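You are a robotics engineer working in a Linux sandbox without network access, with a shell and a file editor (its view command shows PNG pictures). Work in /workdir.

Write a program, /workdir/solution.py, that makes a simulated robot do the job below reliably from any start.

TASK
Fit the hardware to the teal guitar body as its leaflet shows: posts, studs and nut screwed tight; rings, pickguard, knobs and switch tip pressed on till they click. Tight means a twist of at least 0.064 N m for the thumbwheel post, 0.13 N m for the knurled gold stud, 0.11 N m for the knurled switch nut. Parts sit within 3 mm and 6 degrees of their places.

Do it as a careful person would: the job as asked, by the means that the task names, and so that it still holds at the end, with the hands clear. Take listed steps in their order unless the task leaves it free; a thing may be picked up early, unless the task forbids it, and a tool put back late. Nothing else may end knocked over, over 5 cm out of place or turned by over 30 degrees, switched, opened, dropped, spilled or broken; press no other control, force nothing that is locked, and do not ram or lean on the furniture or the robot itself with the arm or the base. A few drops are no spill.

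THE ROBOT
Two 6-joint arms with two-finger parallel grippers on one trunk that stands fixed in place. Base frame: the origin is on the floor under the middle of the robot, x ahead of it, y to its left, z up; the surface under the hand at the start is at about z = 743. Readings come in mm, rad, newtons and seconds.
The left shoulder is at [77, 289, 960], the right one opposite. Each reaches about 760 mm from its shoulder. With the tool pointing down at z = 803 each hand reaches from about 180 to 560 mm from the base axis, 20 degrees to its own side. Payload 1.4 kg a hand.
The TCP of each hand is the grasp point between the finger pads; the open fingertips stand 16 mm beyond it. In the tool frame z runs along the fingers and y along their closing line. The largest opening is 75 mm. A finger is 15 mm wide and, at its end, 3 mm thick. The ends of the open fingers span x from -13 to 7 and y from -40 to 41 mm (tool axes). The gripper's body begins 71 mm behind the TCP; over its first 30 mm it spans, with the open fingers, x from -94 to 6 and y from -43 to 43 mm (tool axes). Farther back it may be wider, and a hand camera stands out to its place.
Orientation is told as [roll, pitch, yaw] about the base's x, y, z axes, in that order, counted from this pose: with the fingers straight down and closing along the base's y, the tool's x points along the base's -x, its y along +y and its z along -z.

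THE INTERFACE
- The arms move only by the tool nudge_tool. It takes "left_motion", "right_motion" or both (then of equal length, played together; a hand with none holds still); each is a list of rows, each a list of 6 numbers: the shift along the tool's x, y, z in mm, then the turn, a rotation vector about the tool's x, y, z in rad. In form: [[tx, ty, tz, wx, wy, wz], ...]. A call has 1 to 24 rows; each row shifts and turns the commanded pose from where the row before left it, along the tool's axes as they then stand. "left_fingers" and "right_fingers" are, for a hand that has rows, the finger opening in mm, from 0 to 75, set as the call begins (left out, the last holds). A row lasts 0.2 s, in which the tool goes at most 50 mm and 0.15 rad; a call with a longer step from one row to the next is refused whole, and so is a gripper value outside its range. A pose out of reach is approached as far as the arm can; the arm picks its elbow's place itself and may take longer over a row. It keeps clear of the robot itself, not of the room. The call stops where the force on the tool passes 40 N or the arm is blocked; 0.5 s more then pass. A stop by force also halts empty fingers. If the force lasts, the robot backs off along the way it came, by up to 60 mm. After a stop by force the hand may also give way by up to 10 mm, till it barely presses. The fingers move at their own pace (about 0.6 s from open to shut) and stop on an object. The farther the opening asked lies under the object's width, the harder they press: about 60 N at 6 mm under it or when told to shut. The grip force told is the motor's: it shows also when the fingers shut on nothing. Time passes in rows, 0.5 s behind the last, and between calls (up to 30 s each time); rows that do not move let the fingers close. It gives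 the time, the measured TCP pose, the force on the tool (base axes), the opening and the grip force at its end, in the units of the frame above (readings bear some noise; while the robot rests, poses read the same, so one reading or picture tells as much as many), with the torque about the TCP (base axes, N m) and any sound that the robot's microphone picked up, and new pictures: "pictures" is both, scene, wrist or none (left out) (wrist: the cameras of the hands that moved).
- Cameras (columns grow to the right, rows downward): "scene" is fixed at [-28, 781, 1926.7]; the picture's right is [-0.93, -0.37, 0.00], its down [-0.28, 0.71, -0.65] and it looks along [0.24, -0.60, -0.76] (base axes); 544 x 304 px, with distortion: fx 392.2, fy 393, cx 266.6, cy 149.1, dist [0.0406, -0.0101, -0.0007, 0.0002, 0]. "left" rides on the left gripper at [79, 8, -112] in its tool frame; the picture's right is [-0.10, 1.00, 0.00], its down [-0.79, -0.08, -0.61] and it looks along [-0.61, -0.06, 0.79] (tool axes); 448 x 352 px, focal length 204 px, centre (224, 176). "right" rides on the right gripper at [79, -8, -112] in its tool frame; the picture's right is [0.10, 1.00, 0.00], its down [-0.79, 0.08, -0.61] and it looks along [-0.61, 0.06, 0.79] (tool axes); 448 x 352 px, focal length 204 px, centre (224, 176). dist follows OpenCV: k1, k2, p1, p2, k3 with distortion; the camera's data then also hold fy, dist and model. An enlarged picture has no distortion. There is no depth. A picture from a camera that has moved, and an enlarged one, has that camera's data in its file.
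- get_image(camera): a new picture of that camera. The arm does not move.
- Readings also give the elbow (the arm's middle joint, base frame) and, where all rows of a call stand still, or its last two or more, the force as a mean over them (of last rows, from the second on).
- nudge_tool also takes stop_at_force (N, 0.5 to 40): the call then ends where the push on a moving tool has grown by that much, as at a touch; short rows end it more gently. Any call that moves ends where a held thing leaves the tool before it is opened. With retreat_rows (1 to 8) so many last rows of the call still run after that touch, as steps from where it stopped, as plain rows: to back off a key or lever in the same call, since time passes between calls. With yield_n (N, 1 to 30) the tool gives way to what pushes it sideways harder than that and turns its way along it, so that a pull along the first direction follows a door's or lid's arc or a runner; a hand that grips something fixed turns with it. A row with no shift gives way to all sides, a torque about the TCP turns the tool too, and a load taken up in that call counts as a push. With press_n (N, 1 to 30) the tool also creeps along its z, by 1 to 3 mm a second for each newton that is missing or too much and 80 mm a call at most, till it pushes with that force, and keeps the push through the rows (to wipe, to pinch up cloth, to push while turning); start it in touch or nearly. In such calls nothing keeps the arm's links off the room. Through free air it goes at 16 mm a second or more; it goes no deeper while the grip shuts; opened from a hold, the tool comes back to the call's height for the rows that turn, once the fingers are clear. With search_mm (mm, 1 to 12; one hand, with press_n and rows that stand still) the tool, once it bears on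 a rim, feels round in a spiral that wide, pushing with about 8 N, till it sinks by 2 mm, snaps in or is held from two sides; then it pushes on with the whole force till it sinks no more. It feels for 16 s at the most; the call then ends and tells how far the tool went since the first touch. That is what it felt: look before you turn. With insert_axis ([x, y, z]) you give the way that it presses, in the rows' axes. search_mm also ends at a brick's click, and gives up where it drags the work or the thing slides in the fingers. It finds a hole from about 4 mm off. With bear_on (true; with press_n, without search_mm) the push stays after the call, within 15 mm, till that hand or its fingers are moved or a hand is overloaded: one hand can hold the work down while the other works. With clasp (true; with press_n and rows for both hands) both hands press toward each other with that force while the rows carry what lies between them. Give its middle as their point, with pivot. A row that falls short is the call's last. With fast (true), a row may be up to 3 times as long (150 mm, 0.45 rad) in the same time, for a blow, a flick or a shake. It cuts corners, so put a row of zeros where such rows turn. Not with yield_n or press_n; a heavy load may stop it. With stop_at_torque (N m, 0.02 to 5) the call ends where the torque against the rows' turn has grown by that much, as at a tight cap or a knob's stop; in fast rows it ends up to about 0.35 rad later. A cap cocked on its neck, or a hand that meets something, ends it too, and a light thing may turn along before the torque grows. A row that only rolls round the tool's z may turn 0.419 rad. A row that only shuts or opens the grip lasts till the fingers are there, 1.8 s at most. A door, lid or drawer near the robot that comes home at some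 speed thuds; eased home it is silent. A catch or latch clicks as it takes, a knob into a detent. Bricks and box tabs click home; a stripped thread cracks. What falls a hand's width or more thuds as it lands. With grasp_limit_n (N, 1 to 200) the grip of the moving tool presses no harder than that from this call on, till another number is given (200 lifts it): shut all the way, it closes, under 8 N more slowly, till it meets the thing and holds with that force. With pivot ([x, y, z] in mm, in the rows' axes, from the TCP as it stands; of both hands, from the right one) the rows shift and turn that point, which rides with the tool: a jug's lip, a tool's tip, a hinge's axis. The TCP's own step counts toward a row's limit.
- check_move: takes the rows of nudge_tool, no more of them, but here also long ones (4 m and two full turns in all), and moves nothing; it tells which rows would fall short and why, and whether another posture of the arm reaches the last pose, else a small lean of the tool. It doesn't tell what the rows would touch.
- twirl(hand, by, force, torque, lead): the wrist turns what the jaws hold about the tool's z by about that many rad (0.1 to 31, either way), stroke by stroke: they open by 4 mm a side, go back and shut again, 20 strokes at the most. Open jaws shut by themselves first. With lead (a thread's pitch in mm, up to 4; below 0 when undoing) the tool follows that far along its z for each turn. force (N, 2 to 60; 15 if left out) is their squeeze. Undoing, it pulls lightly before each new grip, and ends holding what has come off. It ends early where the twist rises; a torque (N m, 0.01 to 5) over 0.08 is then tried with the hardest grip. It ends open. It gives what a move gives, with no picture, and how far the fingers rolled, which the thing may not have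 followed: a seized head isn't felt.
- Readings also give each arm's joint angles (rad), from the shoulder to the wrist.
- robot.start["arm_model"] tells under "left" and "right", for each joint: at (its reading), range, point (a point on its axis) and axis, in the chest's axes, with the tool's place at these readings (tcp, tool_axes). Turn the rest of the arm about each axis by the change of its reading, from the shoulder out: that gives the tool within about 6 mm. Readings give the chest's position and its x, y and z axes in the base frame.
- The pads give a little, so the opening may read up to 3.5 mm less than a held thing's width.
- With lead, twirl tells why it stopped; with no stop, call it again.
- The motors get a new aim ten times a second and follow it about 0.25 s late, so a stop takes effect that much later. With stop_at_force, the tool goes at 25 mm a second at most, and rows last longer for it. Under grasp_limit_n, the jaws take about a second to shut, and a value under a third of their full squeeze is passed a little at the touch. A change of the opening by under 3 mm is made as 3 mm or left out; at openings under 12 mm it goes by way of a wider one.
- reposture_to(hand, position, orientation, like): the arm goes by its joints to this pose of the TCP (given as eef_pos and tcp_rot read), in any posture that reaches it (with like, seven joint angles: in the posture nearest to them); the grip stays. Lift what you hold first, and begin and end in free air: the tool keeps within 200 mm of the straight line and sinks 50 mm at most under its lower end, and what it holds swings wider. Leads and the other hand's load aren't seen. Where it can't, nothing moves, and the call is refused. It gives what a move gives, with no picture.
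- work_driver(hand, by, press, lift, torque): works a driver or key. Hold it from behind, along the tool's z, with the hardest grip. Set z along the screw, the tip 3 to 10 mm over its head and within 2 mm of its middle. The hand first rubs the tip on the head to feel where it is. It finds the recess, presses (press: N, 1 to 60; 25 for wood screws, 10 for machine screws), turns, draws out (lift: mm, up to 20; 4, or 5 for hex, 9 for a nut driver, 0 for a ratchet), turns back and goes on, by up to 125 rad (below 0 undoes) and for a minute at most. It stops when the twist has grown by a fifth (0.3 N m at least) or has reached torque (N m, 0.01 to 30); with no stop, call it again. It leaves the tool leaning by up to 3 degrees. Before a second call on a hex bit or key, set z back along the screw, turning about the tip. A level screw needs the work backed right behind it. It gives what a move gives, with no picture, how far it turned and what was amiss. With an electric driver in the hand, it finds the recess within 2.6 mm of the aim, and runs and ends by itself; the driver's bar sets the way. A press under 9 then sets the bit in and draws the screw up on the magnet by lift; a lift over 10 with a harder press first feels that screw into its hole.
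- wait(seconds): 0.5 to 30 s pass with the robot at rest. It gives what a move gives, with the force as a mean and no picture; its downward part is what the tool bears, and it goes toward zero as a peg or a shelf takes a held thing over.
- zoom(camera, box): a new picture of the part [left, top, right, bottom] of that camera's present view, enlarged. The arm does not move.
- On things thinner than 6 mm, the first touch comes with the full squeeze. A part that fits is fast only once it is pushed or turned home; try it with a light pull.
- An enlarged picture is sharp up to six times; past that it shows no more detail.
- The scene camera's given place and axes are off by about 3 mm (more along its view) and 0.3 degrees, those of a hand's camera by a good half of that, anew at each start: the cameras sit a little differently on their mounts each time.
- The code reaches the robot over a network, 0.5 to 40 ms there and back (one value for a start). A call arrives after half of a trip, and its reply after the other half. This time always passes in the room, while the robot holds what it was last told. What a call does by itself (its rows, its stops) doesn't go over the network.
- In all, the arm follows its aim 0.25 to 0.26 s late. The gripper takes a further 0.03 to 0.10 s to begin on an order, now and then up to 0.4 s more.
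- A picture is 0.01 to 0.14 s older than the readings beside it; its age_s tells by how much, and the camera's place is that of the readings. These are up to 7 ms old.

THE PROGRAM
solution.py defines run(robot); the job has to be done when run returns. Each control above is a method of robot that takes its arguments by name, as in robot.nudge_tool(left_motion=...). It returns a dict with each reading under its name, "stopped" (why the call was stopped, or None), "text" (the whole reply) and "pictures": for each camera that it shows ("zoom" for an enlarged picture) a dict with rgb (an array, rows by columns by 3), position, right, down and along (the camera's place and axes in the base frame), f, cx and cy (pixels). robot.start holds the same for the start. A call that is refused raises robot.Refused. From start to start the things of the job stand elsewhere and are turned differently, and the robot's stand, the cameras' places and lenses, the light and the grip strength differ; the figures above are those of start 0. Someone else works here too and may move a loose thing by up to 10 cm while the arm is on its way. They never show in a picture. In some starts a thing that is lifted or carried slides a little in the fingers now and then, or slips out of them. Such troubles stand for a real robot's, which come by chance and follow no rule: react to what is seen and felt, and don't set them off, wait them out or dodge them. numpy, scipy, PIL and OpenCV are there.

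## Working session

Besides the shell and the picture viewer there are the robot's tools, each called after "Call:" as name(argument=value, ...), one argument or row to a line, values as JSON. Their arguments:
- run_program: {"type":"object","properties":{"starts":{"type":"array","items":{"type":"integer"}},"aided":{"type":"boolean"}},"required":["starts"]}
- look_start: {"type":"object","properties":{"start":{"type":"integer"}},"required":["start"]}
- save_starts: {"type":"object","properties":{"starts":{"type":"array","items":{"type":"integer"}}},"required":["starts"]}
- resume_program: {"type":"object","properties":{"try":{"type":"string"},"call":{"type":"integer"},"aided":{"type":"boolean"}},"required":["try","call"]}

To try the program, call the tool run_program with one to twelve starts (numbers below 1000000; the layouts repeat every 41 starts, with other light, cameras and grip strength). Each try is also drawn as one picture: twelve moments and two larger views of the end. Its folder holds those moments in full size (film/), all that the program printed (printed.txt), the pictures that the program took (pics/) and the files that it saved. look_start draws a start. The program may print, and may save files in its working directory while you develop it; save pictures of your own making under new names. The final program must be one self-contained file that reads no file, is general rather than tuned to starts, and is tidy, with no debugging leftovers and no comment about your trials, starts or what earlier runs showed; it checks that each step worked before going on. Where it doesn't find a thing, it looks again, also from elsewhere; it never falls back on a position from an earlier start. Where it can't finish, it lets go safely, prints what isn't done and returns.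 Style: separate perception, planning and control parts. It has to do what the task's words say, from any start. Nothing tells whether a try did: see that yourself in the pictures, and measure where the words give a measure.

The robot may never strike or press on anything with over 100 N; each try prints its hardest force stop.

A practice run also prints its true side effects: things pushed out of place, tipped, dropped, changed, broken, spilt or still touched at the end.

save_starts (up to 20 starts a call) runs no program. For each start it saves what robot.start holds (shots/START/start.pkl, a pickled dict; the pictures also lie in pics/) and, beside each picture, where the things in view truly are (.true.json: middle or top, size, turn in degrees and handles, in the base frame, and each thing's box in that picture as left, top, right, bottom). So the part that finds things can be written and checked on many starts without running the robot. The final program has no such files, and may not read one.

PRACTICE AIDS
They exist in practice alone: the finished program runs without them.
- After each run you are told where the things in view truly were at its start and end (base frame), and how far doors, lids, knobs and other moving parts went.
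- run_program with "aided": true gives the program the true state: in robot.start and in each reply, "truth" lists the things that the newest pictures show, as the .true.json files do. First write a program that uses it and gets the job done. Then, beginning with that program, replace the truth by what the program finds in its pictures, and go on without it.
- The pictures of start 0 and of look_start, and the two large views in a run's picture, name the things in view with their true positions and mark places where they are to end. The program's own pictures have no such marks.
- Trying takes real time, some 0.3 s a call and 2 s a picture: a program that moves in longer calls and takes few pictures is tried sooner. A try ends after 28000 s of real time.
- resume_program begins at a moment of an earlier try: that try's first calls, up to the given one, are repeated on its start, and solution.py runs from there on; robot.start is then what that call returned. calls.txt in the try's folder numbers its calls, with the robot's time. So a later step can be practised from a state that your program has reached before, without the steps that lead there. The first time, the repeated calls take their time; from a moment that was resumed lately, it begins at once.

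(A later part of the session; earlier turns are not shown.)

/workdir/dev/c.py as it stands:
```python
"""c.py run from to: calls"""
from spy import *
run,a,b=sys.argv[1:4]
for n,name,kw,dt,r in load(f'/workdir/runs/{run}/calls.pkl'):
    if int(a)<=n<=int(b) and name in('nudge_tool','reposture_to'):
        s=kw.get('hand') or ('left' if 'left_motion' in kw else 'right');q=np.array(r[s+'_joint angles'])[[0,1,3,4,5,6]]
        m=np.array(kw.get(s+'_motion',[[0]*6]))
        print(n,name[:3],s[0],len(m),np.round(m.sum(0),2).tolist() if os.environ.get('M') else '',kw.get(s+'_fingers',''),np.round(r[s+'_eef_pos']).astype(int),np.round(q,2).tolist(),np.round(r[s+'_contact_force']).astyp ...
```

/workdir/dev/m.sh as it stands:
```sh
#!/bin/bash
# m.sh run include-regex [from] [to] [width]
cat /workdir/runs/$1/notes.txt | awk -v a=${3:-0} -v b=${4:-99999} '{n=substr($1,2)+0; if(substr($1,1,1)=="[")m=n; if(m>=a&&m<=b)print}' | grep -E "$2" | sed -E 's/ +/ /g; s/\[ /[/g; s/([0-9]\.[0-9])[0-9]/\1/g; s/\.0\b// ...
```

Call:
run_program(
  starts=[4,2,3,11,16,19],
  aided=true,
)

```text
start 4: the program ran to its end; ended at 2175 s after 2009 calls; force stops 0; side effects: none; picture: runs/032_start4/film.png
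truly, at the start (base frame, mm): cream humbucker middle [276.0, -596.0, 751.0], turned -176.0 degrees; silver humbucker middle [275.0, -392.0, 751.0], turned 87.0 degrees; black humbucker middle [299.0, -502.0, 751.0], turned -56.0 degrees; saddle bridge middle [320.0, 284.0, 746.0], turned 73.0 degrees; gold tailpiece middle [558.0, 189.0, 747.0], turned 101.0 degrees; round switch plate middle [646.0, -556.0, 741.0], turned 149.0 degrees; thumbwheel post middle [478.0, 159.0, 755.0], turned 27.0 degrees; knurled gold stud middle [392.0, 362.0, 753.0], turned 88.0 degrees; knurled gold stud middle [334.0, 201.0, 753.0], turned 66.0 degrees; pickup ring middle [428.0, -428.0, 744.0], turned -97.0 degrees; pickup ring middle [433.0, -511.0, 744.0], turned -85.0 degrees; pickup ring middle [394.0, -587.0, 744.0], turned 101.0 degrees; cream pickguard middle [545.0, -467.0, 755.0], turned -90.0 degrees; amber volume knob middle [759.0, 118.0, 748.0], turned -143.0 degrees; amber volume knob middle [524.0, 301.0, 748.0], turned -159.0 degrees; black tone knob middle [321.0, 346.0, 748.0], turned 8.0 degrees
truly, at the end (base frame, mm): cream humbucker middle [276.0, -596.0, 751.0], turned -176.0 degrees; silver humbucker middle [275.0, -392.0, 751.0], turned 87.0 degrees; black humbucker middle [299.0, -502.0, 751.0], turned -56.0 degrees; saddle bridge middle [320.0, 284.0, 746.0], turned 73.0 degrees; gold tailpiece middle [420.0, -17.0, 792.0], turned 77.0 degrees; round switch plate middle [646.0, -556.0, 741.0], turned 149.0 degrees; thumbwheel post middle [604.0, 105.0, 755.0], turned 96.0 degrees; thumbwheel post middle [478.0, 159.0, 755.0], turned 27.0 degrees; knurled gold stud middle [461.0, -25.0, 788.0], turned 102.0 degrees; knurled gold stud middle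 [382.0, -29.0, 801.0], turned 40.0 degrees; pickup ring middle [428.0, -428.0, 744.0], turned -97.0 degrees; pickup ring middle [433.0, -511.0, 744.0], turned -85.0 degrees; pickup ring middle [394.0, -587.0, 744.0], turned 101.0 degrees; cream pickguard middle [545.0, -467.0, 755.0], turned -90.0 degrees; amber volume knob middle [759.0, 118.0, 748.0], turned -143.0 degrees; amber volume knob middle [322.0, -102.0, 796.0], turned -26.0 degrees
Trying again: the left arm: stopped in row 5 (left hand): the held thing left the tool; the commanded pose is now the measured one.
Trying again: the gold stud is not where it was.
Trying again: it is not clear how the gold stud sits in the fingers.
Trying again: the gold stud is not seated.
Trying again: the gold stud is not seated.
Trying again: the gold stud is not where it was.
Trying again: a gold stud is nowhere to be seen.
Trying again: a gold stud is nowhere to be seen.
Trying again: a gold stud is nowhere to be seen.
Trying again: a gold stud is nowhere to be seen.
Trying again: a gold stud is nowhere to be seen.
Trying again: the hands have no way to move the amber knob.
Trying again: the hands have no way to move the amber knob.
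Trying again: the hands have no way to move the amber knob.
Trying again: the hands have no way to move the amber knob.

start 2: the program ran to its end; ended at 452 s after 379 calls; force stops 0; side effects: eg switch nut is still touched; picture: runs/032_start2/film.png
truly, at the start (base frame, mm): cream humbucker middle [243.0, -538.0, 751.0], turned 46.0 degrees; silver humbucker middle [257.0, -460.0, 751.0], turned 84.0 degrees; black humbucker middle [214.0, -632.0, 751.0], turned -169.0 degrees; saddle bridge middle [487.0, 80.0, 746.0], turned -60.0 degrees; gold tailpiece middle [349.0, 303.0, 747.0], turned -37.0 degrees; round switch plate middle [394.0, -560.0, 746.0], turned -158.0 degrees; thumbwheel post middle [247.0, 211.0, 755.0], turned -153.0 degrees; thumbwheel post middle [450.0, 198.0, 755.0], turned -109.0 degrees; knurled gold stud middle [628.0, 120.0, 753.0], turned 104.0 degrees; knurled gold stud middle [234.0, 164.0, 753.0], turned 67.0 degrees; pickup ring middle [607.0, -468.0, 744.0], turned -55.0 degrees; pickup ring middle [380.0, -548.0, 744.0], turned -119.0 degrees; pickup ring middle [377.0, -662.0, 744.0], turned 84.0 degrees; cream pickguard middle [486.0, -515.0, 755.0], turned -90.0 degrees; amber volume knob middle [532.0, 302.0, 748.0], turned 174.0 degrees; amber volume knob middle [469.0, 142.0, 748.0], turned -126.0 degrees
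truly, at the end (base frame, mm): cream humbucker middle [243.0, -538.0, 751.0], turned 46.0 degrees; silver humbucker middle [257.0, -460.0, 751.0], turned 84.0 degrees; black humbucker middle [214.0, -632.0, 751.0], turned -169.0 degrees; saddle bridge middle [487.0, 80.0, 746.0], turned -60.0 degrees; gold tailpiece middle [349.0, 303.0, 747.0], turned -37.0 degrees; round switch plate middle [455.0, -343.0, 786.0], turned -86.0 degrees; thumbwheel post middle [247.0, 211.0, 755.0], turned -153.0 degrees; thumbwheel post middle [450.0, 198.0, 755.0], turned -109.0 degrees; knurled gold stud middle [628.0, 120.0, 753.0], turned 104.0 degrees; knurled gold stud middle [234.0, 164.0, 753.0], turned 67.0 degrees; pickup ring middle [607.0, -468.0, 744.0], turned -55.0 degrees; pickup ring middle [392.0, -566.0, 744.0], turned -109.0 degrees; pickup ring middle [377.0, -662.0, 744.0], turned 84.0 degrees; cream pickguard middle [486.0, -515.0, 755.0], turned -90.0 degrees; amber volume knob middle [532.0, 302.0, 748.0], turned 174.0 degrees; amber volume knob middle [469.0, 142.0, 748.0], turned -126.0 degrees
Trying again: the fingers missed the switch plate.

start 3: the program ran to its end; ended at 1606 s after 1370 calls; force stops 0; side effects: none; picture: runs/032_start3/film.png
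truly, at the start (base frame, mm): cream humbucker middle [367.0, -425.0, 751.0], turned -159.0 degrees; silver humbucker middle [328.0, -274.0, 751.0], turned -164.0 degrees; black humbucker middle [352.0, -349.0, 751.0], turned -86.0 degrees; saddle bridge middle [390.0, 349.0, 746.0], turned 168.0 degrees; gold tailpiece middle [621.0, 333.0, 747.0], turned 13.0 degrees; round switch plate middle [514.0, -428.0, 741.0], turned 80.0 degrees; thumbwheel post middle [433.0, 309.0, 755.0], turned 36.0 degrees; thumbwheel post middle [437.0, 369.0, 748.0], turned -149.0 degrees; knurled gold stud middle [743.0, 290.0, 753.0], turned 179.0 degrees; knurled gold stud middle [520.0, 325.0, 753.0], turned -50.0 degrees; pickup ring middle [697.0, -297.0, 744.0], turned 161.0 degrees; pickup ring middle [471.0, -305.0, 744.0], turned 143.0 degrees; pickup ring middle [530.0, -451.0, 746.0], turned -171.0 degrees; cream pickguard middle [580.0, -311.0, 755.0], turned -92.0 degrees; amber volume knob middle [330.0, 303.0, 748.0], turned 110.0 degrees; amber volume knob middle [709.0, 340.0, 748.0], turned -143.0 degrees
truly, at the end (base frame, mm): cream humbucker middle [367.0, -425.0, 751.0], turned -159.0 degrees; silver humbucker middle [328.0, -274.0, 751.0], turned -164.0 degrees; black humbucker middle [352.0, -349.0, 751.0], turned -86.0 degrees; saddle bridge middle [390.0, 349.0, 746.0], turned 168.0 degrees; gold tailpiece middle [621.0, 333.0, 747.0], turned 13.0 degrees; round switch plate middle [570.0, -135.0, 786.0], turned 21.0 degrees; thumbwheel post middle [511.0, 80.0, 791.0], turned -47.0 degrees; thumbwheel post middle [438.0, 76.0, 791.0], turned -169.0 degrees; knurled gold stud middle [743.0, 290.0, 753.0], turned 179.0 degrees; knurled gold stud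 middle [520.0, 325.0, 753.0], turned -50.0 degrees; pickup ring middle [697.0, -297.0, 744.0], turned 161.0 degrees; pickup ring middle [471.0, -305.0, 744.0], turned 143.0 degrees; pickup ring middle [325.0, 384.0, 744.0], turned -29.0 degrees; cream pickguard middle [580.0, -311.0, 755.0], turned -92.0 degrees; amber volume knob middle [330.0, 303.0, 748.0], turned 110.0 degrees; amber volume knob middle [709.0, 340.0, 748.0], turned -143.0 degrees
Trying again: the thumbwheel post has slipped out of the fingers.
Trying again: the hands have no room to turn the thumbwheel post.
Trying again: the switch plate is not where it was.
Trying again: the switch nut does not go in.
Trying again: the switch nut does not go in.
Trying again: the hands have no way to move the switch nut.
Trying again: the switch nut does not go in.
Trying again: the switch nut is not where it was.
Trying again: the switch nut is not where it was.
Trying again: the hands have no way to move the switch nut.
Trying again: the fingers missed the switch nut.

start 11: the program ran to its end; ended at 532 s after 399 calls; force stops 0; side effects: none; picture: runs/032_start11/film.png
truly, at the start (base frame, mm): cream humbucker middle [258.0, -636.0, 751.0], turned 51.0 degrees; silver humbucker middle [199.0, -441.0, 751.0], turned -91.0 degrees; black humbucker middle [273.0, -501.0, 751.0], turned -96.0 degrees; saddle bridge middle [364.0, 275.0, 746.0], turned 75.0 degrees; gold tailpiece middle [638.0, 145.0, 747.0], turned 107.0 degrees; round switch plate middle [203.0, -500.0, 741.0], turned 174.0 degrees; thumbwheel post middle [438.0, 155.0, 748.0], turned -95.0 degrees; thumbwheel post middle [227.0, 173.0, 755.0], turned 80.0 degrees; knurled gold stud middle [276.0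, 300.0, 753.0], turned 101.0 degrees; knurled gold stud middle [328.0, 93.0, 753.0], turned -149.0 degrees; pickup ring middle [374.0, -485.0, 744.0], turned -96.0 degrees; pickup ring middle [388.0, -596.0, 744.0], turned -25.0 degrees; pickup ring middle [605.0, -484.0, 744.0], turned -4.0 degrees; cream pickguard middle [492.0, -516.0, 755.0], turned -84.0 degrees; amber volume knob middle [489.0, 200.0, 748.0], turned -179.0 degrees; amber volume knob middle [241.0, 258.0, 748.0], turned -95.0 degrees
truly, at the end (base frame, mm): cream humbucker middle [258.0, -636.0, 751.0], turned 51.0 degrees; silver humbucker middle [199.0, -441.0, 751.0], turned -91.0 degrees; black humbucker middle [273.0, -501.0, 751.0], turned -96.0 degrees; saddle bridge middle [364.0, 275.0, 746.0], turned 75.0 degrees; gold tailpiece middle [638.0, 145.0, 747.0], turned 107.0 degrees; round switch plate middle [203.0, -500.0, 741.0], turned 174.0 degrees; thumbwheel post middle [407.0, -124.0, 791.0], turned 33.0 degrees; thumbwheel post middle [333.0, -124.0, 795.0], turned -98.0 degrees; knurled gold stud middle [276.0, 300.0, 753.0], turned 101.0 degrees; knurled gold stud middle [328.0, 93.0, 753.0], turned -149.0 degrees; pickup ring middle [374.0, -485.0, 744.0], turned -96.0 degrees; pickup ring middle [388.0, -596.0, 744.0], turned -25.0 degrees; pickup ring middle [605.0, -484.0, 744.0], turned -4.0 degrees; cream pickguard middle [492.0, -516.0, 755.0], turned -84.0 degrees; amber volume knob middle [489.0, 200.0, 748.0], turned -179.0 degrees; amber volume knob middle [241.0, 258.0, 748.0], turned -95.0 degrees
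Trying again: the thumbwheel post is not where it was.
Trying again: the hands have no room to turn the thumbwheel post.
Trying again: the hands have no room to turn the thumbwheel post.
Trying again: the hands have no room to turn the thumbwheel post.
Trying again: the hands have no room to turn the thumbwheel post.
Trying again: the hands have no room to turn the thumbwheel post.
Trying again: the hands have no room to turn the thumbwheel post.
Trying again: the hands have no room to turn the thumbwheel post.

start 16: the program ran to its end; ended at 772 s after 628 calls; force stops 0; side effects: none; picture: runs/032_start16/film.png
truly, at the start (base frame, mm): cream humbucker middle [436.0, -504.0, 751.0], turned -176.0 degrees; silver humbucker middle [273.0, -388.0, 751.0], turned -159.0 degrees; black humbucker middle [275.0, -497.0, 751.0], turned 168.0 degrees; saddle bridge middle [742.0, 247.0, 746.0], turned -29.0 degrees; gold tailpiece middle [562.0, 290.0, 747.0], turned 0.0 degrees; round switch plate middle [684.0, -297.0, 741.0], turned 106.0 degrees; thumbwheel post middle [265.0, 436.0, 755.0], turned 176.0 degrees; thumbwheel post middle [378.0, 384.0, 755.0], turned -40.0 degrees; knurled gold stud middle [502.0, 221.0, 753.0], turned 144.0 degrees; knurled gold stud middle [615.0, 262.0, 753.0], turned -28.0 degrees; pickup ring middle [411.0, -313.0, 744.0], turned -88.0 degrees; pickup ring middle [384.0, -393.0, 744.0], turned 65.0 degrees; pickup ring middle [646.0, -443.0, 744.0], turned -79.0 degrees; cream pickguard middle [539.0, -398.0, 755.0], turned -87.0 degrees; amber volume knob middle [508.0, 357.0, 748.0], turned -130.0 degrees; amber volume knob middle [320.0, 403.0, 748.0], turned -131.0 degrees
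truly, at the end (base frame, mm): cream humbucker middle [436.0, -504.0, 751.0], turned -176.0 degrees; silver humbucker middle [273.0, -388.0, 751.0], turned -159.0 degrees; black humbucker middle [275.0, -497.0, 751.0], turned 168.0 degrees; saddle bridge middle [742.0, 247.0, 746.0], turned -29.0 degrees; gold tailpiece middle [562.0, 290.0, 747.0], turned 0.0 degrees; round switch plate middle [477.0, -203.0, 786.0], turned 116.0 degrees; thumbwheel post middle [265.0, 436.0, 755.0], turned 176.0 degrees; thumbwheel post middle [378.0, 384.0, 755.0], turned -40.0 degrees; knurled gold stud middle [502.0, 221.0, 753.0], turned 144.0 degrees; knurled gold stud middle [615.0, 262.0, 753.0], turned -28.0 degrees; pickup ring middle [411.0, -313.0, 744.0], turned -88.0 degrees; pickup ring middle [384.0, -393.0, 744.0], turned 65.0 degrees; pickup ring middle [646.0, -443.0, 744.0], turned -79.0 degrees; cream pickguard middle [328.0, -105.0, 793.0], turned -95.0 degrees; amber volume knob middle [508.0, 357.0, 748.0], turned -130.0 degrees; amber volume knob middle [320.0, 403.0, 748.0], turned -131.0 degrees
Trying again: the fingers do not get round the pickguard.
Trying again: the hands have no way to move the switch plate.
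Trying again: the switch nut does not go in.
Trying again: the switch nut is not where it was.
Trying again: the switch nut is not where it was.
Trying again: the switch nut is not where it was.
Trying again: the switch nut is not where it was.
Trying again: the switch nut is not where it was.
Trying again: the switch nut is not where it was.
Trying again: the switch nut is not where it was.

start 19: the program ran to its end; ended at 1002 s after 930 calls; force stops 0; side effects: none; picture: runs/032_start19/film.png
truly, at the start (base frame, mm): cream humbucker middle [296.0, -617.0, 751.0], turned -31.0 degrees; silver humbucker middle [293.0, -471.0, 751.0], turned -96.0 degrees; black humbucker middle [271.0, -536.0, 751.0], turned -99.0 degrees; saddle bridge middle [552.0, 164.0, 746.0], turned 1.0 degrees; gold tailpiece middle [736.0, 65.0, 747.0], turned 124.0 degrees; round switch plate middle [598.0, -653.0, 741.0], turned -162.0 degrees; thumbwheel post middle [383.0, 236.0, 755.0], turned -75.0 degrees; thumbwheel post middle [458.0, 296.0, 755.0], turned -22.0 degrees; knurled gold stud middle [499.0, 160.0, 753.0], turned -88.0 degrees; knurled gold stud middle [551.0, 274.0, 753.0], turned 72.0 degrees; pickup ring middle [685.0, -575.0, 744.0], turned 120.0 degrees; pickup ring middle [405.0, -502.0, 744.0], turned -135.0 degrees; pickup ring middle [431.0, -628.0, 744.0], turned -114.0 degrees; cream pickguard middle [536.0, -515.0, 755.0], turned -90.0 degrees; amber volume knob middle [690.0, 170.0, 748.0], turned -23.0 degrees; amber volume knob middle [319.0, 312.0, 748.0], turned 108.0 degrees
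truly, at the end (base frame, mm): cream humbucker middle [296.0, -617.0, 751.0], turned -31.0 degrees; silver humbucker middle [293.0, -471.0, 751.0], turned -96.0 degrees; black humbucker middle [271.0, -536.0, 751.0], turned -99.0 degrees; saddle bridge middle [552.0, 164.0, 746.0], turned 1.0 degrees; gold tailpiece middle [736.0, 65.0, 747.0], turned 124.0 degrees; round switch plate middle [477.0, -351.0, 786.0], turned -8.0 degrees; thumbwheel post middle [383.0, 236.0, 755.0], turned -75.0 degrees; knurled gold stud middle [499.0, 160.0, 753.0], turned -88.0 degrees; knurled gold stud middle [551.0, 274.0, 753.0], turned 72.0 degrees; pickup ring middle [685.0, -575.0, 744.0], turned 120.0 degrees; pickup ring middle [405.0, -502.0, 744.0], turned -135.0 degrees; pickup ring middle [431.0, -628.0, 744.0], turned -114.0 degrees; cream pickguard middle [536.0, -515.0, 755.0], turned -90.0 degrees; amber volume knob middle [690.0, 170.0, 748.0], turned -23.0 degrees; amber volume knob middle [319.0, 312.0, 748.0], turned 108.0 degrees; black tone knob middle [258.0, 119.0, 748.0], turned 49.0 degrees
Trying again: the switch nut does not go in.
Trying again: the switch nut does not go in.
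Trying again: the switch nut does not go in.
```

```bash
cd /workdir; dev/m.sh 032_start4 '=====|TROUBLE|FAILED|CRASH|sweep|plan|drag|real|TWend' 0 99999 210 | head -50
```

```text
[128 115s] ===== 2 tailpiece
[128 115s] plan tailpiece n 1 total 1.6 pick 0.3 put 1.3 left tilt 0.2 0.2 from [560.9 187.6 743.7] to 0 [416.3 -34.2 786.2] mins [0.3 7.3] [0.6 0]
[133 153s] plan tailpiece n 1 total 1.6 pick 0.3 put 1.3 left tilt 0.2 0.2 from [561 180.6 746] to 0 [416.3 -34.2 786.2] mins [0.3 7.8] [0.6 0]
[171 184s] ===== 3 gold stud
[171 184s] plan gold stud n 1 total 1.3 pick 0.3 put 0.9 left tilt 0.3 0.3 from [338 201.3 750] to 0 [457.4 -35.1 776.5] mins [0. 1.1] [0.9 0.2]
[174 189s] plan gold stud n 1 total 1.3 pick 0.3 put 0.9 left tilt 0.3 0.3 from [337.2 197.2 752.2] to 0 [457.4 -35.1 776.5] mins [0. 1] [0.9 0.2]
[182 196s] TROUBLE the left arm: stopped in row 5 (left hand): the held thing left the tool; the commanded pose is now the measured one [('fit_part', 67), ('fetch', 97), ('take', 70), ('rise', 27), ('glide', 20
[206 220s] plan gold stud n 1 total 2.8 pick 1.4 put 1.4 left tilt 0.5 0.2 from [367.1 208.8 753.1] to 0 [459.2 -34.6 776.7] mins [0 2.4] [1 0.2]
[209 232s] plan gold stud n 1 total 3.4 pick 2 put 1.4 left tilt 0.7 0.2 from [367.3 206 742.3] to 0 [459.2 -34.6 776.7] mins [0. 3] [1 0.2]
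[211 234s] TROUBLE the gold stud is not where it was [('fit_part', 67), ('fetch', 97), ('take', 62), ('straddle', 44), ('sight_part', 15)]
[223 256s] plan gold stud n 1 total 5.5 pick 4 put 1.5 left tilt 0 -0.3 from [371.5 206.3 746.4] to 0 [458.6 -34 776.6] mins [4. 7.1] [0.9 0.2]
[226 258s] plan gold stud n 1 total 5.6 pick 4 put 1.5 left tilt 0.1 -0.3 from [370.4 207.1 745.5] to 0 [458.6 -34 776.6] mins [4 7] [0.9 0.2]
[278 297s] TROUBLE it is not clear how the gold stud sits in the fingers [('fit_part', 70), ('insert', 196), ('enter', 175), ('is_past', 161), ('look', 121), ('sight_grip', 48)]
[299 333s] plan gold stud n 1 total 1.3 pick 0.3 put 0.9 left tilt 0.2 0.3 from [398.5 361.4 753. ] to 0 [458.4 -34.4 776.5 ] mins [0. inf] [0.9 0.2]
[302 338s] plan gold stud n 1 total 1.3 pick 0.3 put 0.9 left tilt 0.3 0.3 from [397.5 359.9 752.4] to 0 [458.4 -34.4 776.5 ] mins [0. inf] [0.9 0.2]
[305 341s] plan gold stud n 1 total 1.3 pick 0.3 put 0.9 left tilt 0.3 0.3 from [397.8 360.1 752.2] to 0 [458.4 -34.4 776.5 ] mins [0. inf] [0.9 0.2]
[351 376s] sweep right 0.1 1
[545 648s] ===== 4 gold stud
[545 648s] plan gold stud n 1 total 0 pick 0 put 0 right tilt -0 -0 from [438.7 4 781.8] to 0 [376.3 -30.6 777.9] mins [0. 0] [0 0. ]
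[549 655s] plan gold stud n 1 total 0 pick 0 put 0 right tilt 0 -0 from [436.5 7 784.6] to 0 [376.3 -30.6 777.9] mins [0. 0] [0 0. ]
[588 688s] TROUBLE the gold stud is not seated [('fit_part', 82)]
[598 698s] plan gold stud n 1 total 0.6 pick 0.2 put 0.4 left tilt -0 0.2 from [375.7 -38.2 784.9 ] to 0 [375.3 -31.5 777.5] mins [0.2 0.1] [0 0. ]
[604 712s] plan gold stud n 1 total 1.1 pick 0.9 put 0.2 right tilt 0.2 -0.1 from [372.6 -37.9 786.3] to 0 [375.3 -31.5 777.5] mins [0.4 0.9] [0 0. ]
[610 726s] plan gold stud n 1 total 1.4 pick 1.2 put 0.2 right tilt 0.2 -0.1 from [373.6 -35.2 788.1] to 0 [375.3 -31.5 777.5] mins [1.2 1.2] [0 0. ]
[643 751s] TROUBLE the gold stud is not seated [('fit_part', 82)]
[847 950s] plan gold stud n 1 total 1.5 pick 1 put 0.4 right tilt -0.5 0.2 from [370.9 4.2 799.8] to 0 [377.4 -32.6 777] mins [0. 0.] [0 0. ]
[851 988s] TROUBLE the gold stud is not where it was [('fit_part', 67), ('fetch', 91), ('approach', 111), ('approach', 34), ('sight_part', 15)]
[1055 1193s] TROUBLE a gold stud is nowhere to be seen [('fit_part', 63), ('look_for', 145)]
[1222 1353s] TROUBLE a gold stud is nowhere to be seen [('fit_part', 63), ('look_for', 145)]
[1389 1513s] TROUBLE a gold stud is nowhere to be seen [('fit_part', 63), ('look_for', 145)]
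[1556 1673s] TROUBLE a gold stud is nowhere to be seen [('fit_part', 63), ('look_for', 145)]
[1723 1833s] TROUBLE a gold stud is nowhere to be seen [('fit_part', 63), ('look_for', 145)]
[1808 1917s] FAILED a gold stud could not be fitted
[1808 1917s] ===== 15 amber knob
[1808 1917s] plan amber knob n 1 total 0 pick 0 put 0 left tilt 0 -0 from [528.4 300.2 745.8] to 0 [318 -107.4 789] mins [0. inf] [0. 0.]
[1813 1956s] plan amber knob n 1 total 0 pick 0 put 0 left tilt -0 -0 from [528 295.6 745.9 ] to 0 [318 -107.4 789] mins [0. inf] [0. 0.]
[1817 1964s] plan amber knob n 1 total 0 pick 0 put 0 left tilt -0 -0 from [528.5 295.6 747.3] to 0 [318 -107.4 789] mins [0. inf] [0. 0.]
[1857 2000s] ===== 16 amber knob
[1857 2000s] drag amber knob inf [-25 6.8 0. ] tilt 0.3 side -0.3 [0. 0 9.5]
[1857 2000s] TROUBLE the hands have no way to move the amber knob [('fit_part', 67), ('fetch', 93), ('draw_nearer', 102), ('best_drag', 217)]
[1876 2022s] drag amber knob inf [-25 6.8 0. ] tilt 0.3 side -0.3 [-0. 0 9.6]
[1876 2022s] TROUBLE the hands have no way to move the amber knob [('fit_part', 67), ('fetch', 93), ('draw_nearer', 102), ('best_drag', 217)]
[1894 2048s] drag amber knob inf [-25 6.9 0. ] tilt 0.3 side -0.3 [0. 0 9.6]
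[1894 2048s] TROUBLE the hands have no way to move the amber knob [('fit_part', 67), ('fetch', 93), ('draw_nearer', 102), ('best_drag', 217)]
[1912 2074s] drag amber knob inf [-25 6.9 0. ] tilt 2.8 side 0.2 [0 0 5.7]
[1912 2074s] TROUBLE the hands have no way to move the amber knob [('fit_part', 67), ('fetch', 93), ('draw_nearer', 102), ('best_drag', 217)]
[1941 2121s] CRASH Traceback (most recent call last):
 File "/workdir/src/50_planning.py", line 217, in best_drag
[2007 2170s] TWend ([461, -25, 788], 0, 102, [775, 801])
[2009 2175s] real 3720 cpu 1420 {'zoom': (1063, 461), 'reposture_to': (222, 137), 'nudge_tool': (573, 1567), 'get_image': (151, 78)}
```

```bash
cd /workdir && dev/m.sh 032_start4 '.' 174 184 170 | grep -v settle; python dev/c.py 032_start4 179 183 | cut -c1-220; cat dev/show.py | head -40
```

```text
[174 189s] part 18 sup 0.8 hue 0.6 merit 0.7 moved [-0.8 -4 2.1] lean 0 foot -1.9
[174 189s] plan gold stud n 1 total 1.3 pick 0.3 put 0.9 left tilt 0.3 0.3 from [337.2 197.2 752.2] to 0 [457.4 -35.1 776.5] mins [0. 1] [0.9 0.2]
[176 191s] part 5 sup 0.9 hue 0.5 merit 0.7 moved [0.5 -1 0.1] lean 0 foot -1.8
[176 191s] take 13 [0.5 -0.5 -2.1] [0.5 0.5 0.8]
[180 194s] part 5 sup 0.8 hue 0.5 merit 0.7 moved [-0 0 0] lean 0 foot -1.8
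[180 194s] take 0 [-1.1 0.3 -0] [-0.5 -0.1 0.1]
[181 195s] closed 17.4 19.2 [0.2 -0.6 -0.2]
[182 196s] >> nudge_tool {'stopped': 'stopped in row 5 (left hand): the held thing left the tool; the commanded pose is now the measured one', 'stopped in row 5 (left han
[182 196s] TROUBLE the left arm: stopped in row 5 (left hand): the held thing left the tool; the commanded pose is now the measured one [('fit_part', 67), ('fetch', 97), 
179 nud l 1   [333 203 774] [0.31, 0.32, 2.36, 0.19, 1.41, -0.41] [0 0 0] 29.0 []
181 nud l 1  0.0 [332 203 774] [0.31, 0.32, 2.37, 0.19, 1.41, -0.4] [ 0 -1  0] 17.4 []
182 nud l 5   [332 203 792] [0.31, 0.26, 2.35, 0.26, 1.41, -0.4] [ 0  0 -1] 0.0 []
183 nud l 1   [332 204 791] [0.31, 0.26, 2.35, 0.26, 1.41, -0.4] [ 0 -1  0] 0.0 []
"""show.py run from to tags [n] [size]"""
from spy import *; from plot import *
run,a,b,tags=sys.argv[1:5];N=int(sys.argv[5]) if len(sys.argv)>5 else 12;W=int(sys.argv[6]) if len(sys.argv)>6 else 300
D=[d for d in load(glob.glob(f'/workdir/runs/{run}*')[0]+'/pics.pkl') if int(a)<=d['n']<=int(b) and (tags=='all' or d['tag'] in tags.split(','))] if '_' not in run else [d for d in load(f'/workdir/runs/{run}/pics.pkl') if int(a)<=d['n']<=int(b) and (tags=='all' or d['tag'] in tags.split(','))]
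if len(D)>N: D=[D[i] for i in np.linspace(0,len(D)-1,N).round().astype(int)]
ims=[]
for d in D:
    p=unpack(d['pic']);it=[]
    if 'kind' in d and d.get('pose') is not None:
        sh=KINDS[d['kind']].shape;r=sh.radius*1.1+9;p=p.toward(apply(d['pose'],sh.middle),r,2*r/W);it=[(sh,d['pose'])]
    elif d['tag']=='body': it=[(BODY,d['pose'])]
    ims.append(draw(p,[] if os.environ.get('RAW') else it,k=W/p.size[0]))
save(ims,max(1,min(len(ims),1500//W)),labels=['%d %s'%(d['n'],d['tag']) for d in D])
```

```bash
cd /workdir/dev && python show.py 032_start4 174 226 part 10 300; ls ../v/a.png; cat c.py
```

```text
../v/a.png
"""c.py run from to: calls"""
from spy import *
run,a,b=sys.argv[1:4]
for n,name,kw,dt,r in load(f'/workdir/runs/{run}/calls.pkl'):
    if int(a)<=n<=int(b) and name in('nudge_tool','reposture_to'):
        s=kw.get('hand') or ('left' if 'left_motion' in kw else 'right');q=np.array(r[s+'_joint angles'])[[0,1,3,4,5,6]]
        m=np.array(kw.get(s+'_motion',[[0]*6]))
        print(n,name[:3],s[0],len(m),np.round(m.sum(0),2).tolist() if os.environ.get('M') else '',kw.get(s+'_fingers',''),np.round(r[s+'_eef_pos']).astype(int),np.round(q,2).tolist(),np.round(r[s+'_contact_force']).astype(int),r[s+'_opening'],[v[:170] for k,v in r.items() if 'reach' in k])
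```

View /workdir/v/a.png

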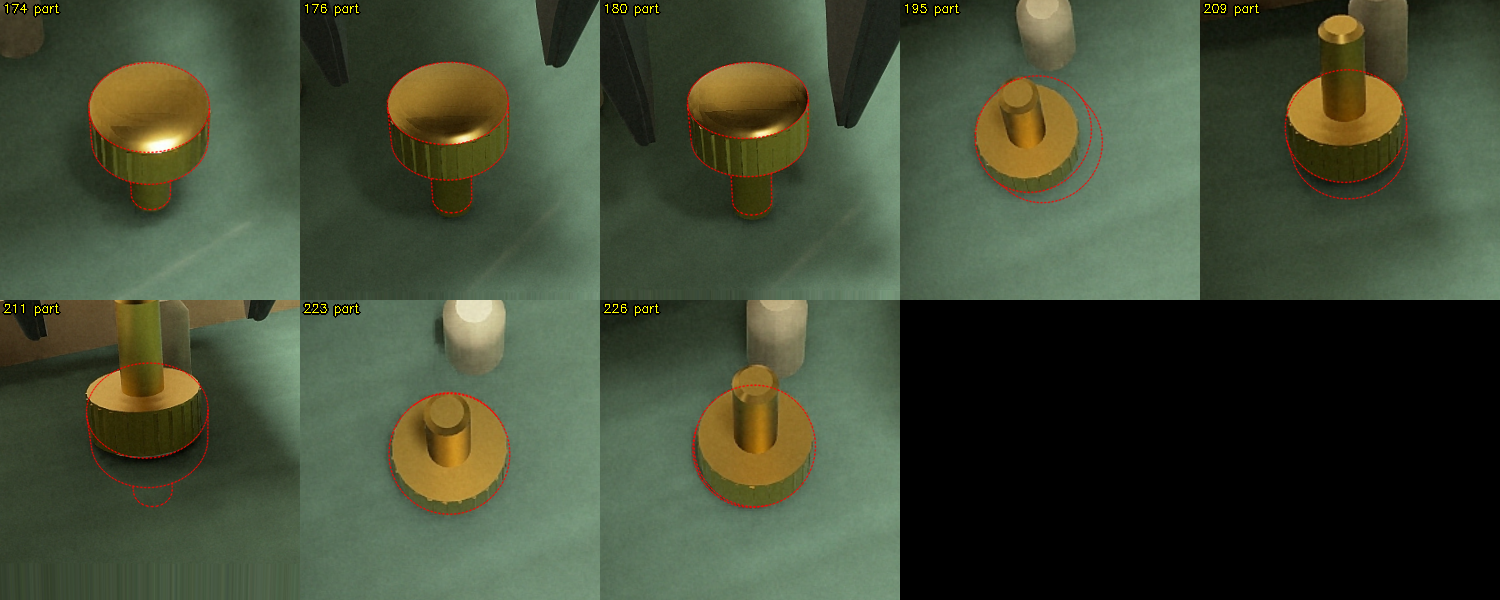

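```bash
cd /workdir && dev/m.sh 032_start19 '=====|TROUBLE|FAILED|CRASH|sweep|closed' 0 99999 110 | head -30;  dev/m.sh 032_start2 '=====|TROUBLE|FAILED|CRASH|sweep|TW| at |stopped|twist|pressed' 0 99999 130 | grep -v '>>' | tail -48
```

```text
[128 117s] ===== 17 switch plate
[138 161s] closed 31.7 34 [0.1 0.2 6.8]
[166 200s] closed 32.8 34 [-0.6 0.3 5.4]
[202 227s] ===== 18 switch nut
[216 243s] closed 16.9 19.2 [0.6 0.2 0.2]
[362 362s] TROUBLE the switch nut does not go in [('fit_part', 70), ('insert', 196), ('enter', 179)]
[398 412s] closed 17.6 19.2 [-0.9 0.3 0.8]
[526 523s] TROUBLE the switch nut does not go in [('fit_part', 70), ('insert', 196), ('enter', 179)]
[563 577s] closed 16.6 19.2 [-0.9 0.2 -0]
[749 726s] TROUBLE the switch nut does not go in [('fit_part', 70), ('insert', 196), ('enter', 179)]
[772 762s] sweep right 0 4.1
[790 795s] closed 16.9 19.2 [-1.4 -1.4 -0.3]
[796 808s] closed 16.7 19.2 [-0.7 1.1 0.4]
[803 821s] closed 16.7 19.2 [0.3 -0.5 1.2]
[810 835s] closed 17.6 19.2 [1.3 0.6 0.2]
[816 848s] closed 17.6 19.2 [5.1 -1.2 -1.4]
[822 862s] closed 16.6 19.2 [2.1 0. -0.1]
[828 875s] closed 17.5 19.2 [2.4 -0.9 -0.5]
[835 888s] closed 17.6 19.2 [5.7 -0.7 -1.2]
[840 898s] closed 16.6 19.2 [4.4 0.2 2.2]
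[840 898s] closed 16.6 19.2 [4.4 0.2 2.2]
[844 904s] closed 16.6 19.2 [2.4 0.7 2.7]
[851 909s] ===== 19 switch tip
[871 938s] closed 9.2 10.5 [2.8 -1.4 0.7]
[893 968s] closed 9.2 10.5 [1.3 1.4 0.6]
[177 199s] at [2.2 2 38.8 -3.2 3 -0.1] F [-0.3 -0.4 1. ] open 31.7
[180 201s] at [-1.8 1.8 27.5 0.2 0.6 -0] F [-1.7 0.7 1. ] open 31.7
[185 203s] at [-0.2 -1.8 32.1 0 -0.1 -0.9] F [-0.8 0.2 0.1] open 31.7
[188 205s] at [-4.1 1.5 22.6 6 -2.2 -7.4] F [-0.6 0.9 -0.5] open 31.7
[191 207s] at [-0.5 1.2 11.8 0.4 0.2 -0.2 ] F [-1.5 0.1 -0.4] open 31.7
[194 208s] at [0.3 -0.5 11.6 0 0.2 -0.5 ] F [2.3 -0.6 0.3] open 31.7
[197 209s] at [-0.6 0.6 4.6 0.5 0.6 -0.5] F [-1. -0.7 0.6] open 31.7
[200 211s] at [0.3 1 1. 0.4 0 -0.2] F [1.7 -0.3 3.1] open 31.7
[201 213s] pressed 4 [-0.5 -0.2 5.9] [] [-0.1 1.5 0.1 0.4 0 -0]
[204 214s] at [0.3 1 0.9 0.4 -0 -0.1] F [-0.3 -0.3 2.1] open 31.7
[208 217s] at [0.4 1 0.6 0.9 -0.3 -0.2] F [0.9 0.3 -0.7] open 49.8
[208 217s] ===== 18 switch nut
[225 238s] at [1.9 -0.1 35.4 -0.3 -0.6 0] F [0.9 0.4 -0.2] open 17.8
[228 240s] at [-0.3 0.6 27.5 0 0.1 0] F [0.2 0.2 0.7] open 17.8
[231 241s] at [-4 -0 17.6 -0.3 1.5 0.1] F [-0.6 0.6 1.2] open 17.8
[234 242s] at [1.6 0.3 12.8 0.3 -0.1 -0] F [2.1 -0.9 -0.1] open 17.8
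[241 246s] at [2.1 -0.3 8.7 0 -0.1 1.8 ] F [-1. -0.1 -1.8] open 17.6
[247 250s] at [0.6 0.6 9.2 0.1 -0.5 4.4] F [-3.4 0.4 1.2] open 17.6
[251 251s] at [0.5 0 8.3 0 -0.6 4.8] F [2.8 -1.3 0. ] open 17.6
[254 253s] at [0.4 -0.1 4.6 0.6 0.2 4.8] F [-0.4 0. 3.2] open 17.6
[257 255s] at [0.4 -0.2 4.6 0.6 0.2 -0] F [3.1 -0.4 -0.5] open 17.6
[258 257s] pressed 4 [-1.2 -0.2 5.3] [] [0.7 -0.9 3.7 0.3 0.1 -0.2]
[261 258s] at [0.4 -0.2 4.6 0.5 0.2 -0.2] F [1.7 -0.1 -1.5] open 17.6
[265 261s] at [0.7 -0.3 3.8 0.5 0.3 0] F [-2.6 1.2 -0.2] open 34.6
[265 261s] sweep right 0 4.1
[270 283s] at [-0.7 -0.4 4.5 0.4 0.7 60.1] F [-0.5 0.5 0.8] open 44.7
[274 285s] at [-0.7 -0.3 4.6 0.4 0.7 60.6] F [-0.7 0.2 -0.8] open 34.6
[277 286s] at [-0.6 -0.3 4.9 0.3 0.5 60.7] F [-0.2 -0.6 1.1] open 34.6
[283 299s] at [2.2 -0.6 4.6 1.2 1.3 59.7] F [2.6 -0.5 -0.1] open 35.5
[289 312s] at [-0.6 -0.3 3.6 0.4 0.7 61.6] F [2. 0.6 -1.1] open 35.5
[295 325s] at [-0.7 -0.3 2.8 0.2 0.6 62] F [0.8 0.5 -0.7] open 35.5
[302 339s] at [-0.7 -0.3 2.1 0.3 0.7 61.6] F [1.9 0.3 -0.7] open 34.9
[308 352s] at [-0.6 -0.3 1.4 0.3 0.6 62.1 ] F [1.4 0.3 -0.6] open 34.6
[316 366s] at [-1.2 -0.6 -0 0.3 0.6 62.2] F [1.6 0.1 -0.3] open 35.3
[325 381s] at [-1.1 -0.6 -0.6 0.3 0.5 62.2] F [1.9 0.7 -0.5] open 34.9
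[334 396s] at [-1.1 -0.6 -1.3 0.3 0.8 62.3] F [1.8 -0.7 -0.4] open 35.5
[343 412s] at [-1.1 -0.6 -2 0.3 0.6 62.5] F [2.5 0.3 -0.1] open 35.5
[346 416s] stopped 37.4 1.6 2 -2.1
[350 420s] stopped 37.8 1.9 2 -2.1
[351 421s] twist -27 1.9 [-0.1 0.1 -0] [4. 1.7 0.1]
[352 422s] twist -47.3 1.9 [0 -0.1 0.1] [-3.7 0.7 1.8]
[353 422s] twist -64.6 1.9 [-0 0 0.2] [-1.8 -0.8 1. ]
[354 423s] twist -70.9 1.8 [-0.1 -0 0.3] [-2.6 -0.7 1. ]
[358 426s] at [-0.9 -0.3 -1.9 0 0.6 -0.7] F [0. 0.2 -1.7] open 35.5
[363 442s] at [0. 0. 0. 0. -0. -0.] F [-0.5 -0.7 0.6] open 45.6
[368 445s] at [0. 0. 0. 0. -0. -0.] F [2.3 0.4 -0.6] open 35.5
[373 448s] at [0. 0. 0. 0. -0. -0.] F [0.9 -0.5 -0.4] open 35.5
 File "/workdir/dev/steps.py", line 22, in twist_test
```

```bash
cd /workdir && dev/m.sh 032_start19 ' at ' 216 300 90 | head -24;  dev/m.sh 032_start19 ' at |stopped' 740 851 90 | grep -v '>>'; cd dev; python show.py 032_start2 225 360 part,grip 10 300
```

```text
[223 253s] at [2.3 -2.7 35.8 -0.7 -0.4 -0.2] F [0.1 0.1 0.1] open 16.9
[226 254s] at [0.5 -0.5 28.5 -0.1 -0.1 0. ] F [-0.9 0.3 0.8] open 16.9
[229 256s] at [-2.3 -1.6 19.6 -0.4 0.6 0] F [-1. 0.2 0.7] open 16.9
[232 257s] at [0.8 -0.4 6.7 -0 0.4 -0.1] F [0.5 -0.5 1. ] open 16.9
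[237 260s] at [-0.4 0.9 8.7 -0.3 1 -1.8 ] F [-5.5 1.1 0.4] open 16.7
[240 261s] at [1.9 0.3 8.8 0.3 -0.1 0.2] F [-2.4 0.2 -0.8] open 16.7
[243 262s] at [0.4 0. 9.4 -0.2 0.3 2.1] F [0. -0.4 0. ] open 16.7
[246 263s] at [0.5 -0.1 5. -0 0.6 2.1] F [0.1 -0.9 2.3] open 16.7
[249 268s] at [0.5 -0.1 5 0.2 0.5 -0] F [0.4 -1.1 -1.1] open 16.6
[252 274s] at [0.5 -0.1 5 0.3 0.6 -0] F [1.9 -1.2 -1.1] open 16.6
[256 276s] at [0.5 -0.2 5 0.2 0.4 -0.1] F [4. -2.1 -1.4] open 16.6
[264 280s] at [0.5 -0.1 5. 0.3 0.5 2.5] F [5. -0.2 -5.3] open 16.6
[268 282s] at [0.6 0.3 10.4 0.1 0.1 3.7] F [0.3 0.4 -1.1] open 16.6
[271 283s] at [1.3 -0 10.3 -0.2 0 2] F [-2.2 0.5 -0.1] open 16.6
[274 284s] at [0.5 -0.2 5 0 0.7 2.1 ] F [-2.7 0.7 0.6] open 16.6
[277 289s] at [0.5 -0.1 5 0.1 0.5 0] F [1. -1.3 -1.9] open 16.6
[280 295s] at [0.5 -0.2 5.1 0.1 0.5 0] F [2.7 -1.9 -1.6] open 16.6
[284 297s] at [0.5 -0.2 5.1 0.2 0.5 -0.1] F [3.2 -3.2 -2.3] open 16.6
[290 300s] at [0.4 1 10.2 -0 -0.4 4.3] F [-3.4 -0.1 0.4] open 16.6
[297 304s] at [0.9 0. 8.5 -0.3 0.3 2.3] F [-1.7 0.8 -0.8] open 16.6
[300 305s] at [0.5 -0.2 5.1 -0. 0.6 2.3] F [-6. 0.5 1.1] open 16.6
[742 714s] at [-0.6 0 5.2 0 -0.5 -6.9] F [-3.8 -0.1 1.1] open 16.6
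[745 720s] at [-0.6 -0 5.2 0.1 -0.5 -0.2] F [3.3 -2. -0.7] open 16.6
[748 725s] at [-0.6 -0 5.2 0 -0.6 -0.2] F [2.2 -1.3 -0.5] open 16.6
[772 762s] at [0 0.7 2.8 0.3 0.5 171.6] F [-4.5 0.4 -1.5] open 75.1
[776 780s] at [-0.8 -0.5 3.8 0.8 1.1 171.4 ] F [2.7 -0.1 -0.1] open 45
[780 781s] at [-0.7 -0.4 4.1 0.8 1.1 171.5] F [0. -0.1 0.5] open 34.9
[784 783s] at [-0.6 -0.3 4.5 0.8 1 171.9] F [-2.2 0. -0.3] open 34.9
[793 799s] at [-0.6 -0.3 3.7 0.9 1. 171.9 ] F [-1.4 1.1 0. ] open 34.9
[799 812s] at [-0.7 -0.4 3 0.7 1.1 171.6] F [1.7 0.2 -1.6] open 34.7
[806 825s] at [-0.7 -0.4 2.3 0.8 1.2 172.2] F [2.4 0.6 -0.7] open 34.7
[813 839s] at [-0.7 -0.4 1.6 0.8 1.1 171.7] F [2.3 -0.4 -0.5] open 35.6
[819 853s] at [-0.7 -0.4 1 0.7 1.3 171.4] F [2.7 0.3 -0.2] open 35.6
[825 866s] at [-0.9 -0.6 -0.3 0.4 1.1 171.1] F [1.5 0.7 -0.7] open 35.5
[831 879s] at [-1.3 -0.7 -1.2 0.7 1.2 170.7] F [1.1 0.4 -0.9] open 35.5
[838 893s] at [-1.2 -0.8 -2.2 0.2 1.1 170.9] F [4.2 0.4 -0.7] open 34.7
[840 898s] stopped 33.2 0.4 1.9 -2.2
[844 904s] stopped 34.8 1.8 1.9 -2.2
[851 909s] at [-1.1 -0.5 -2.3 -0.6 0.5 -0.7] F [1. 0. -1.1] open 35.5
```

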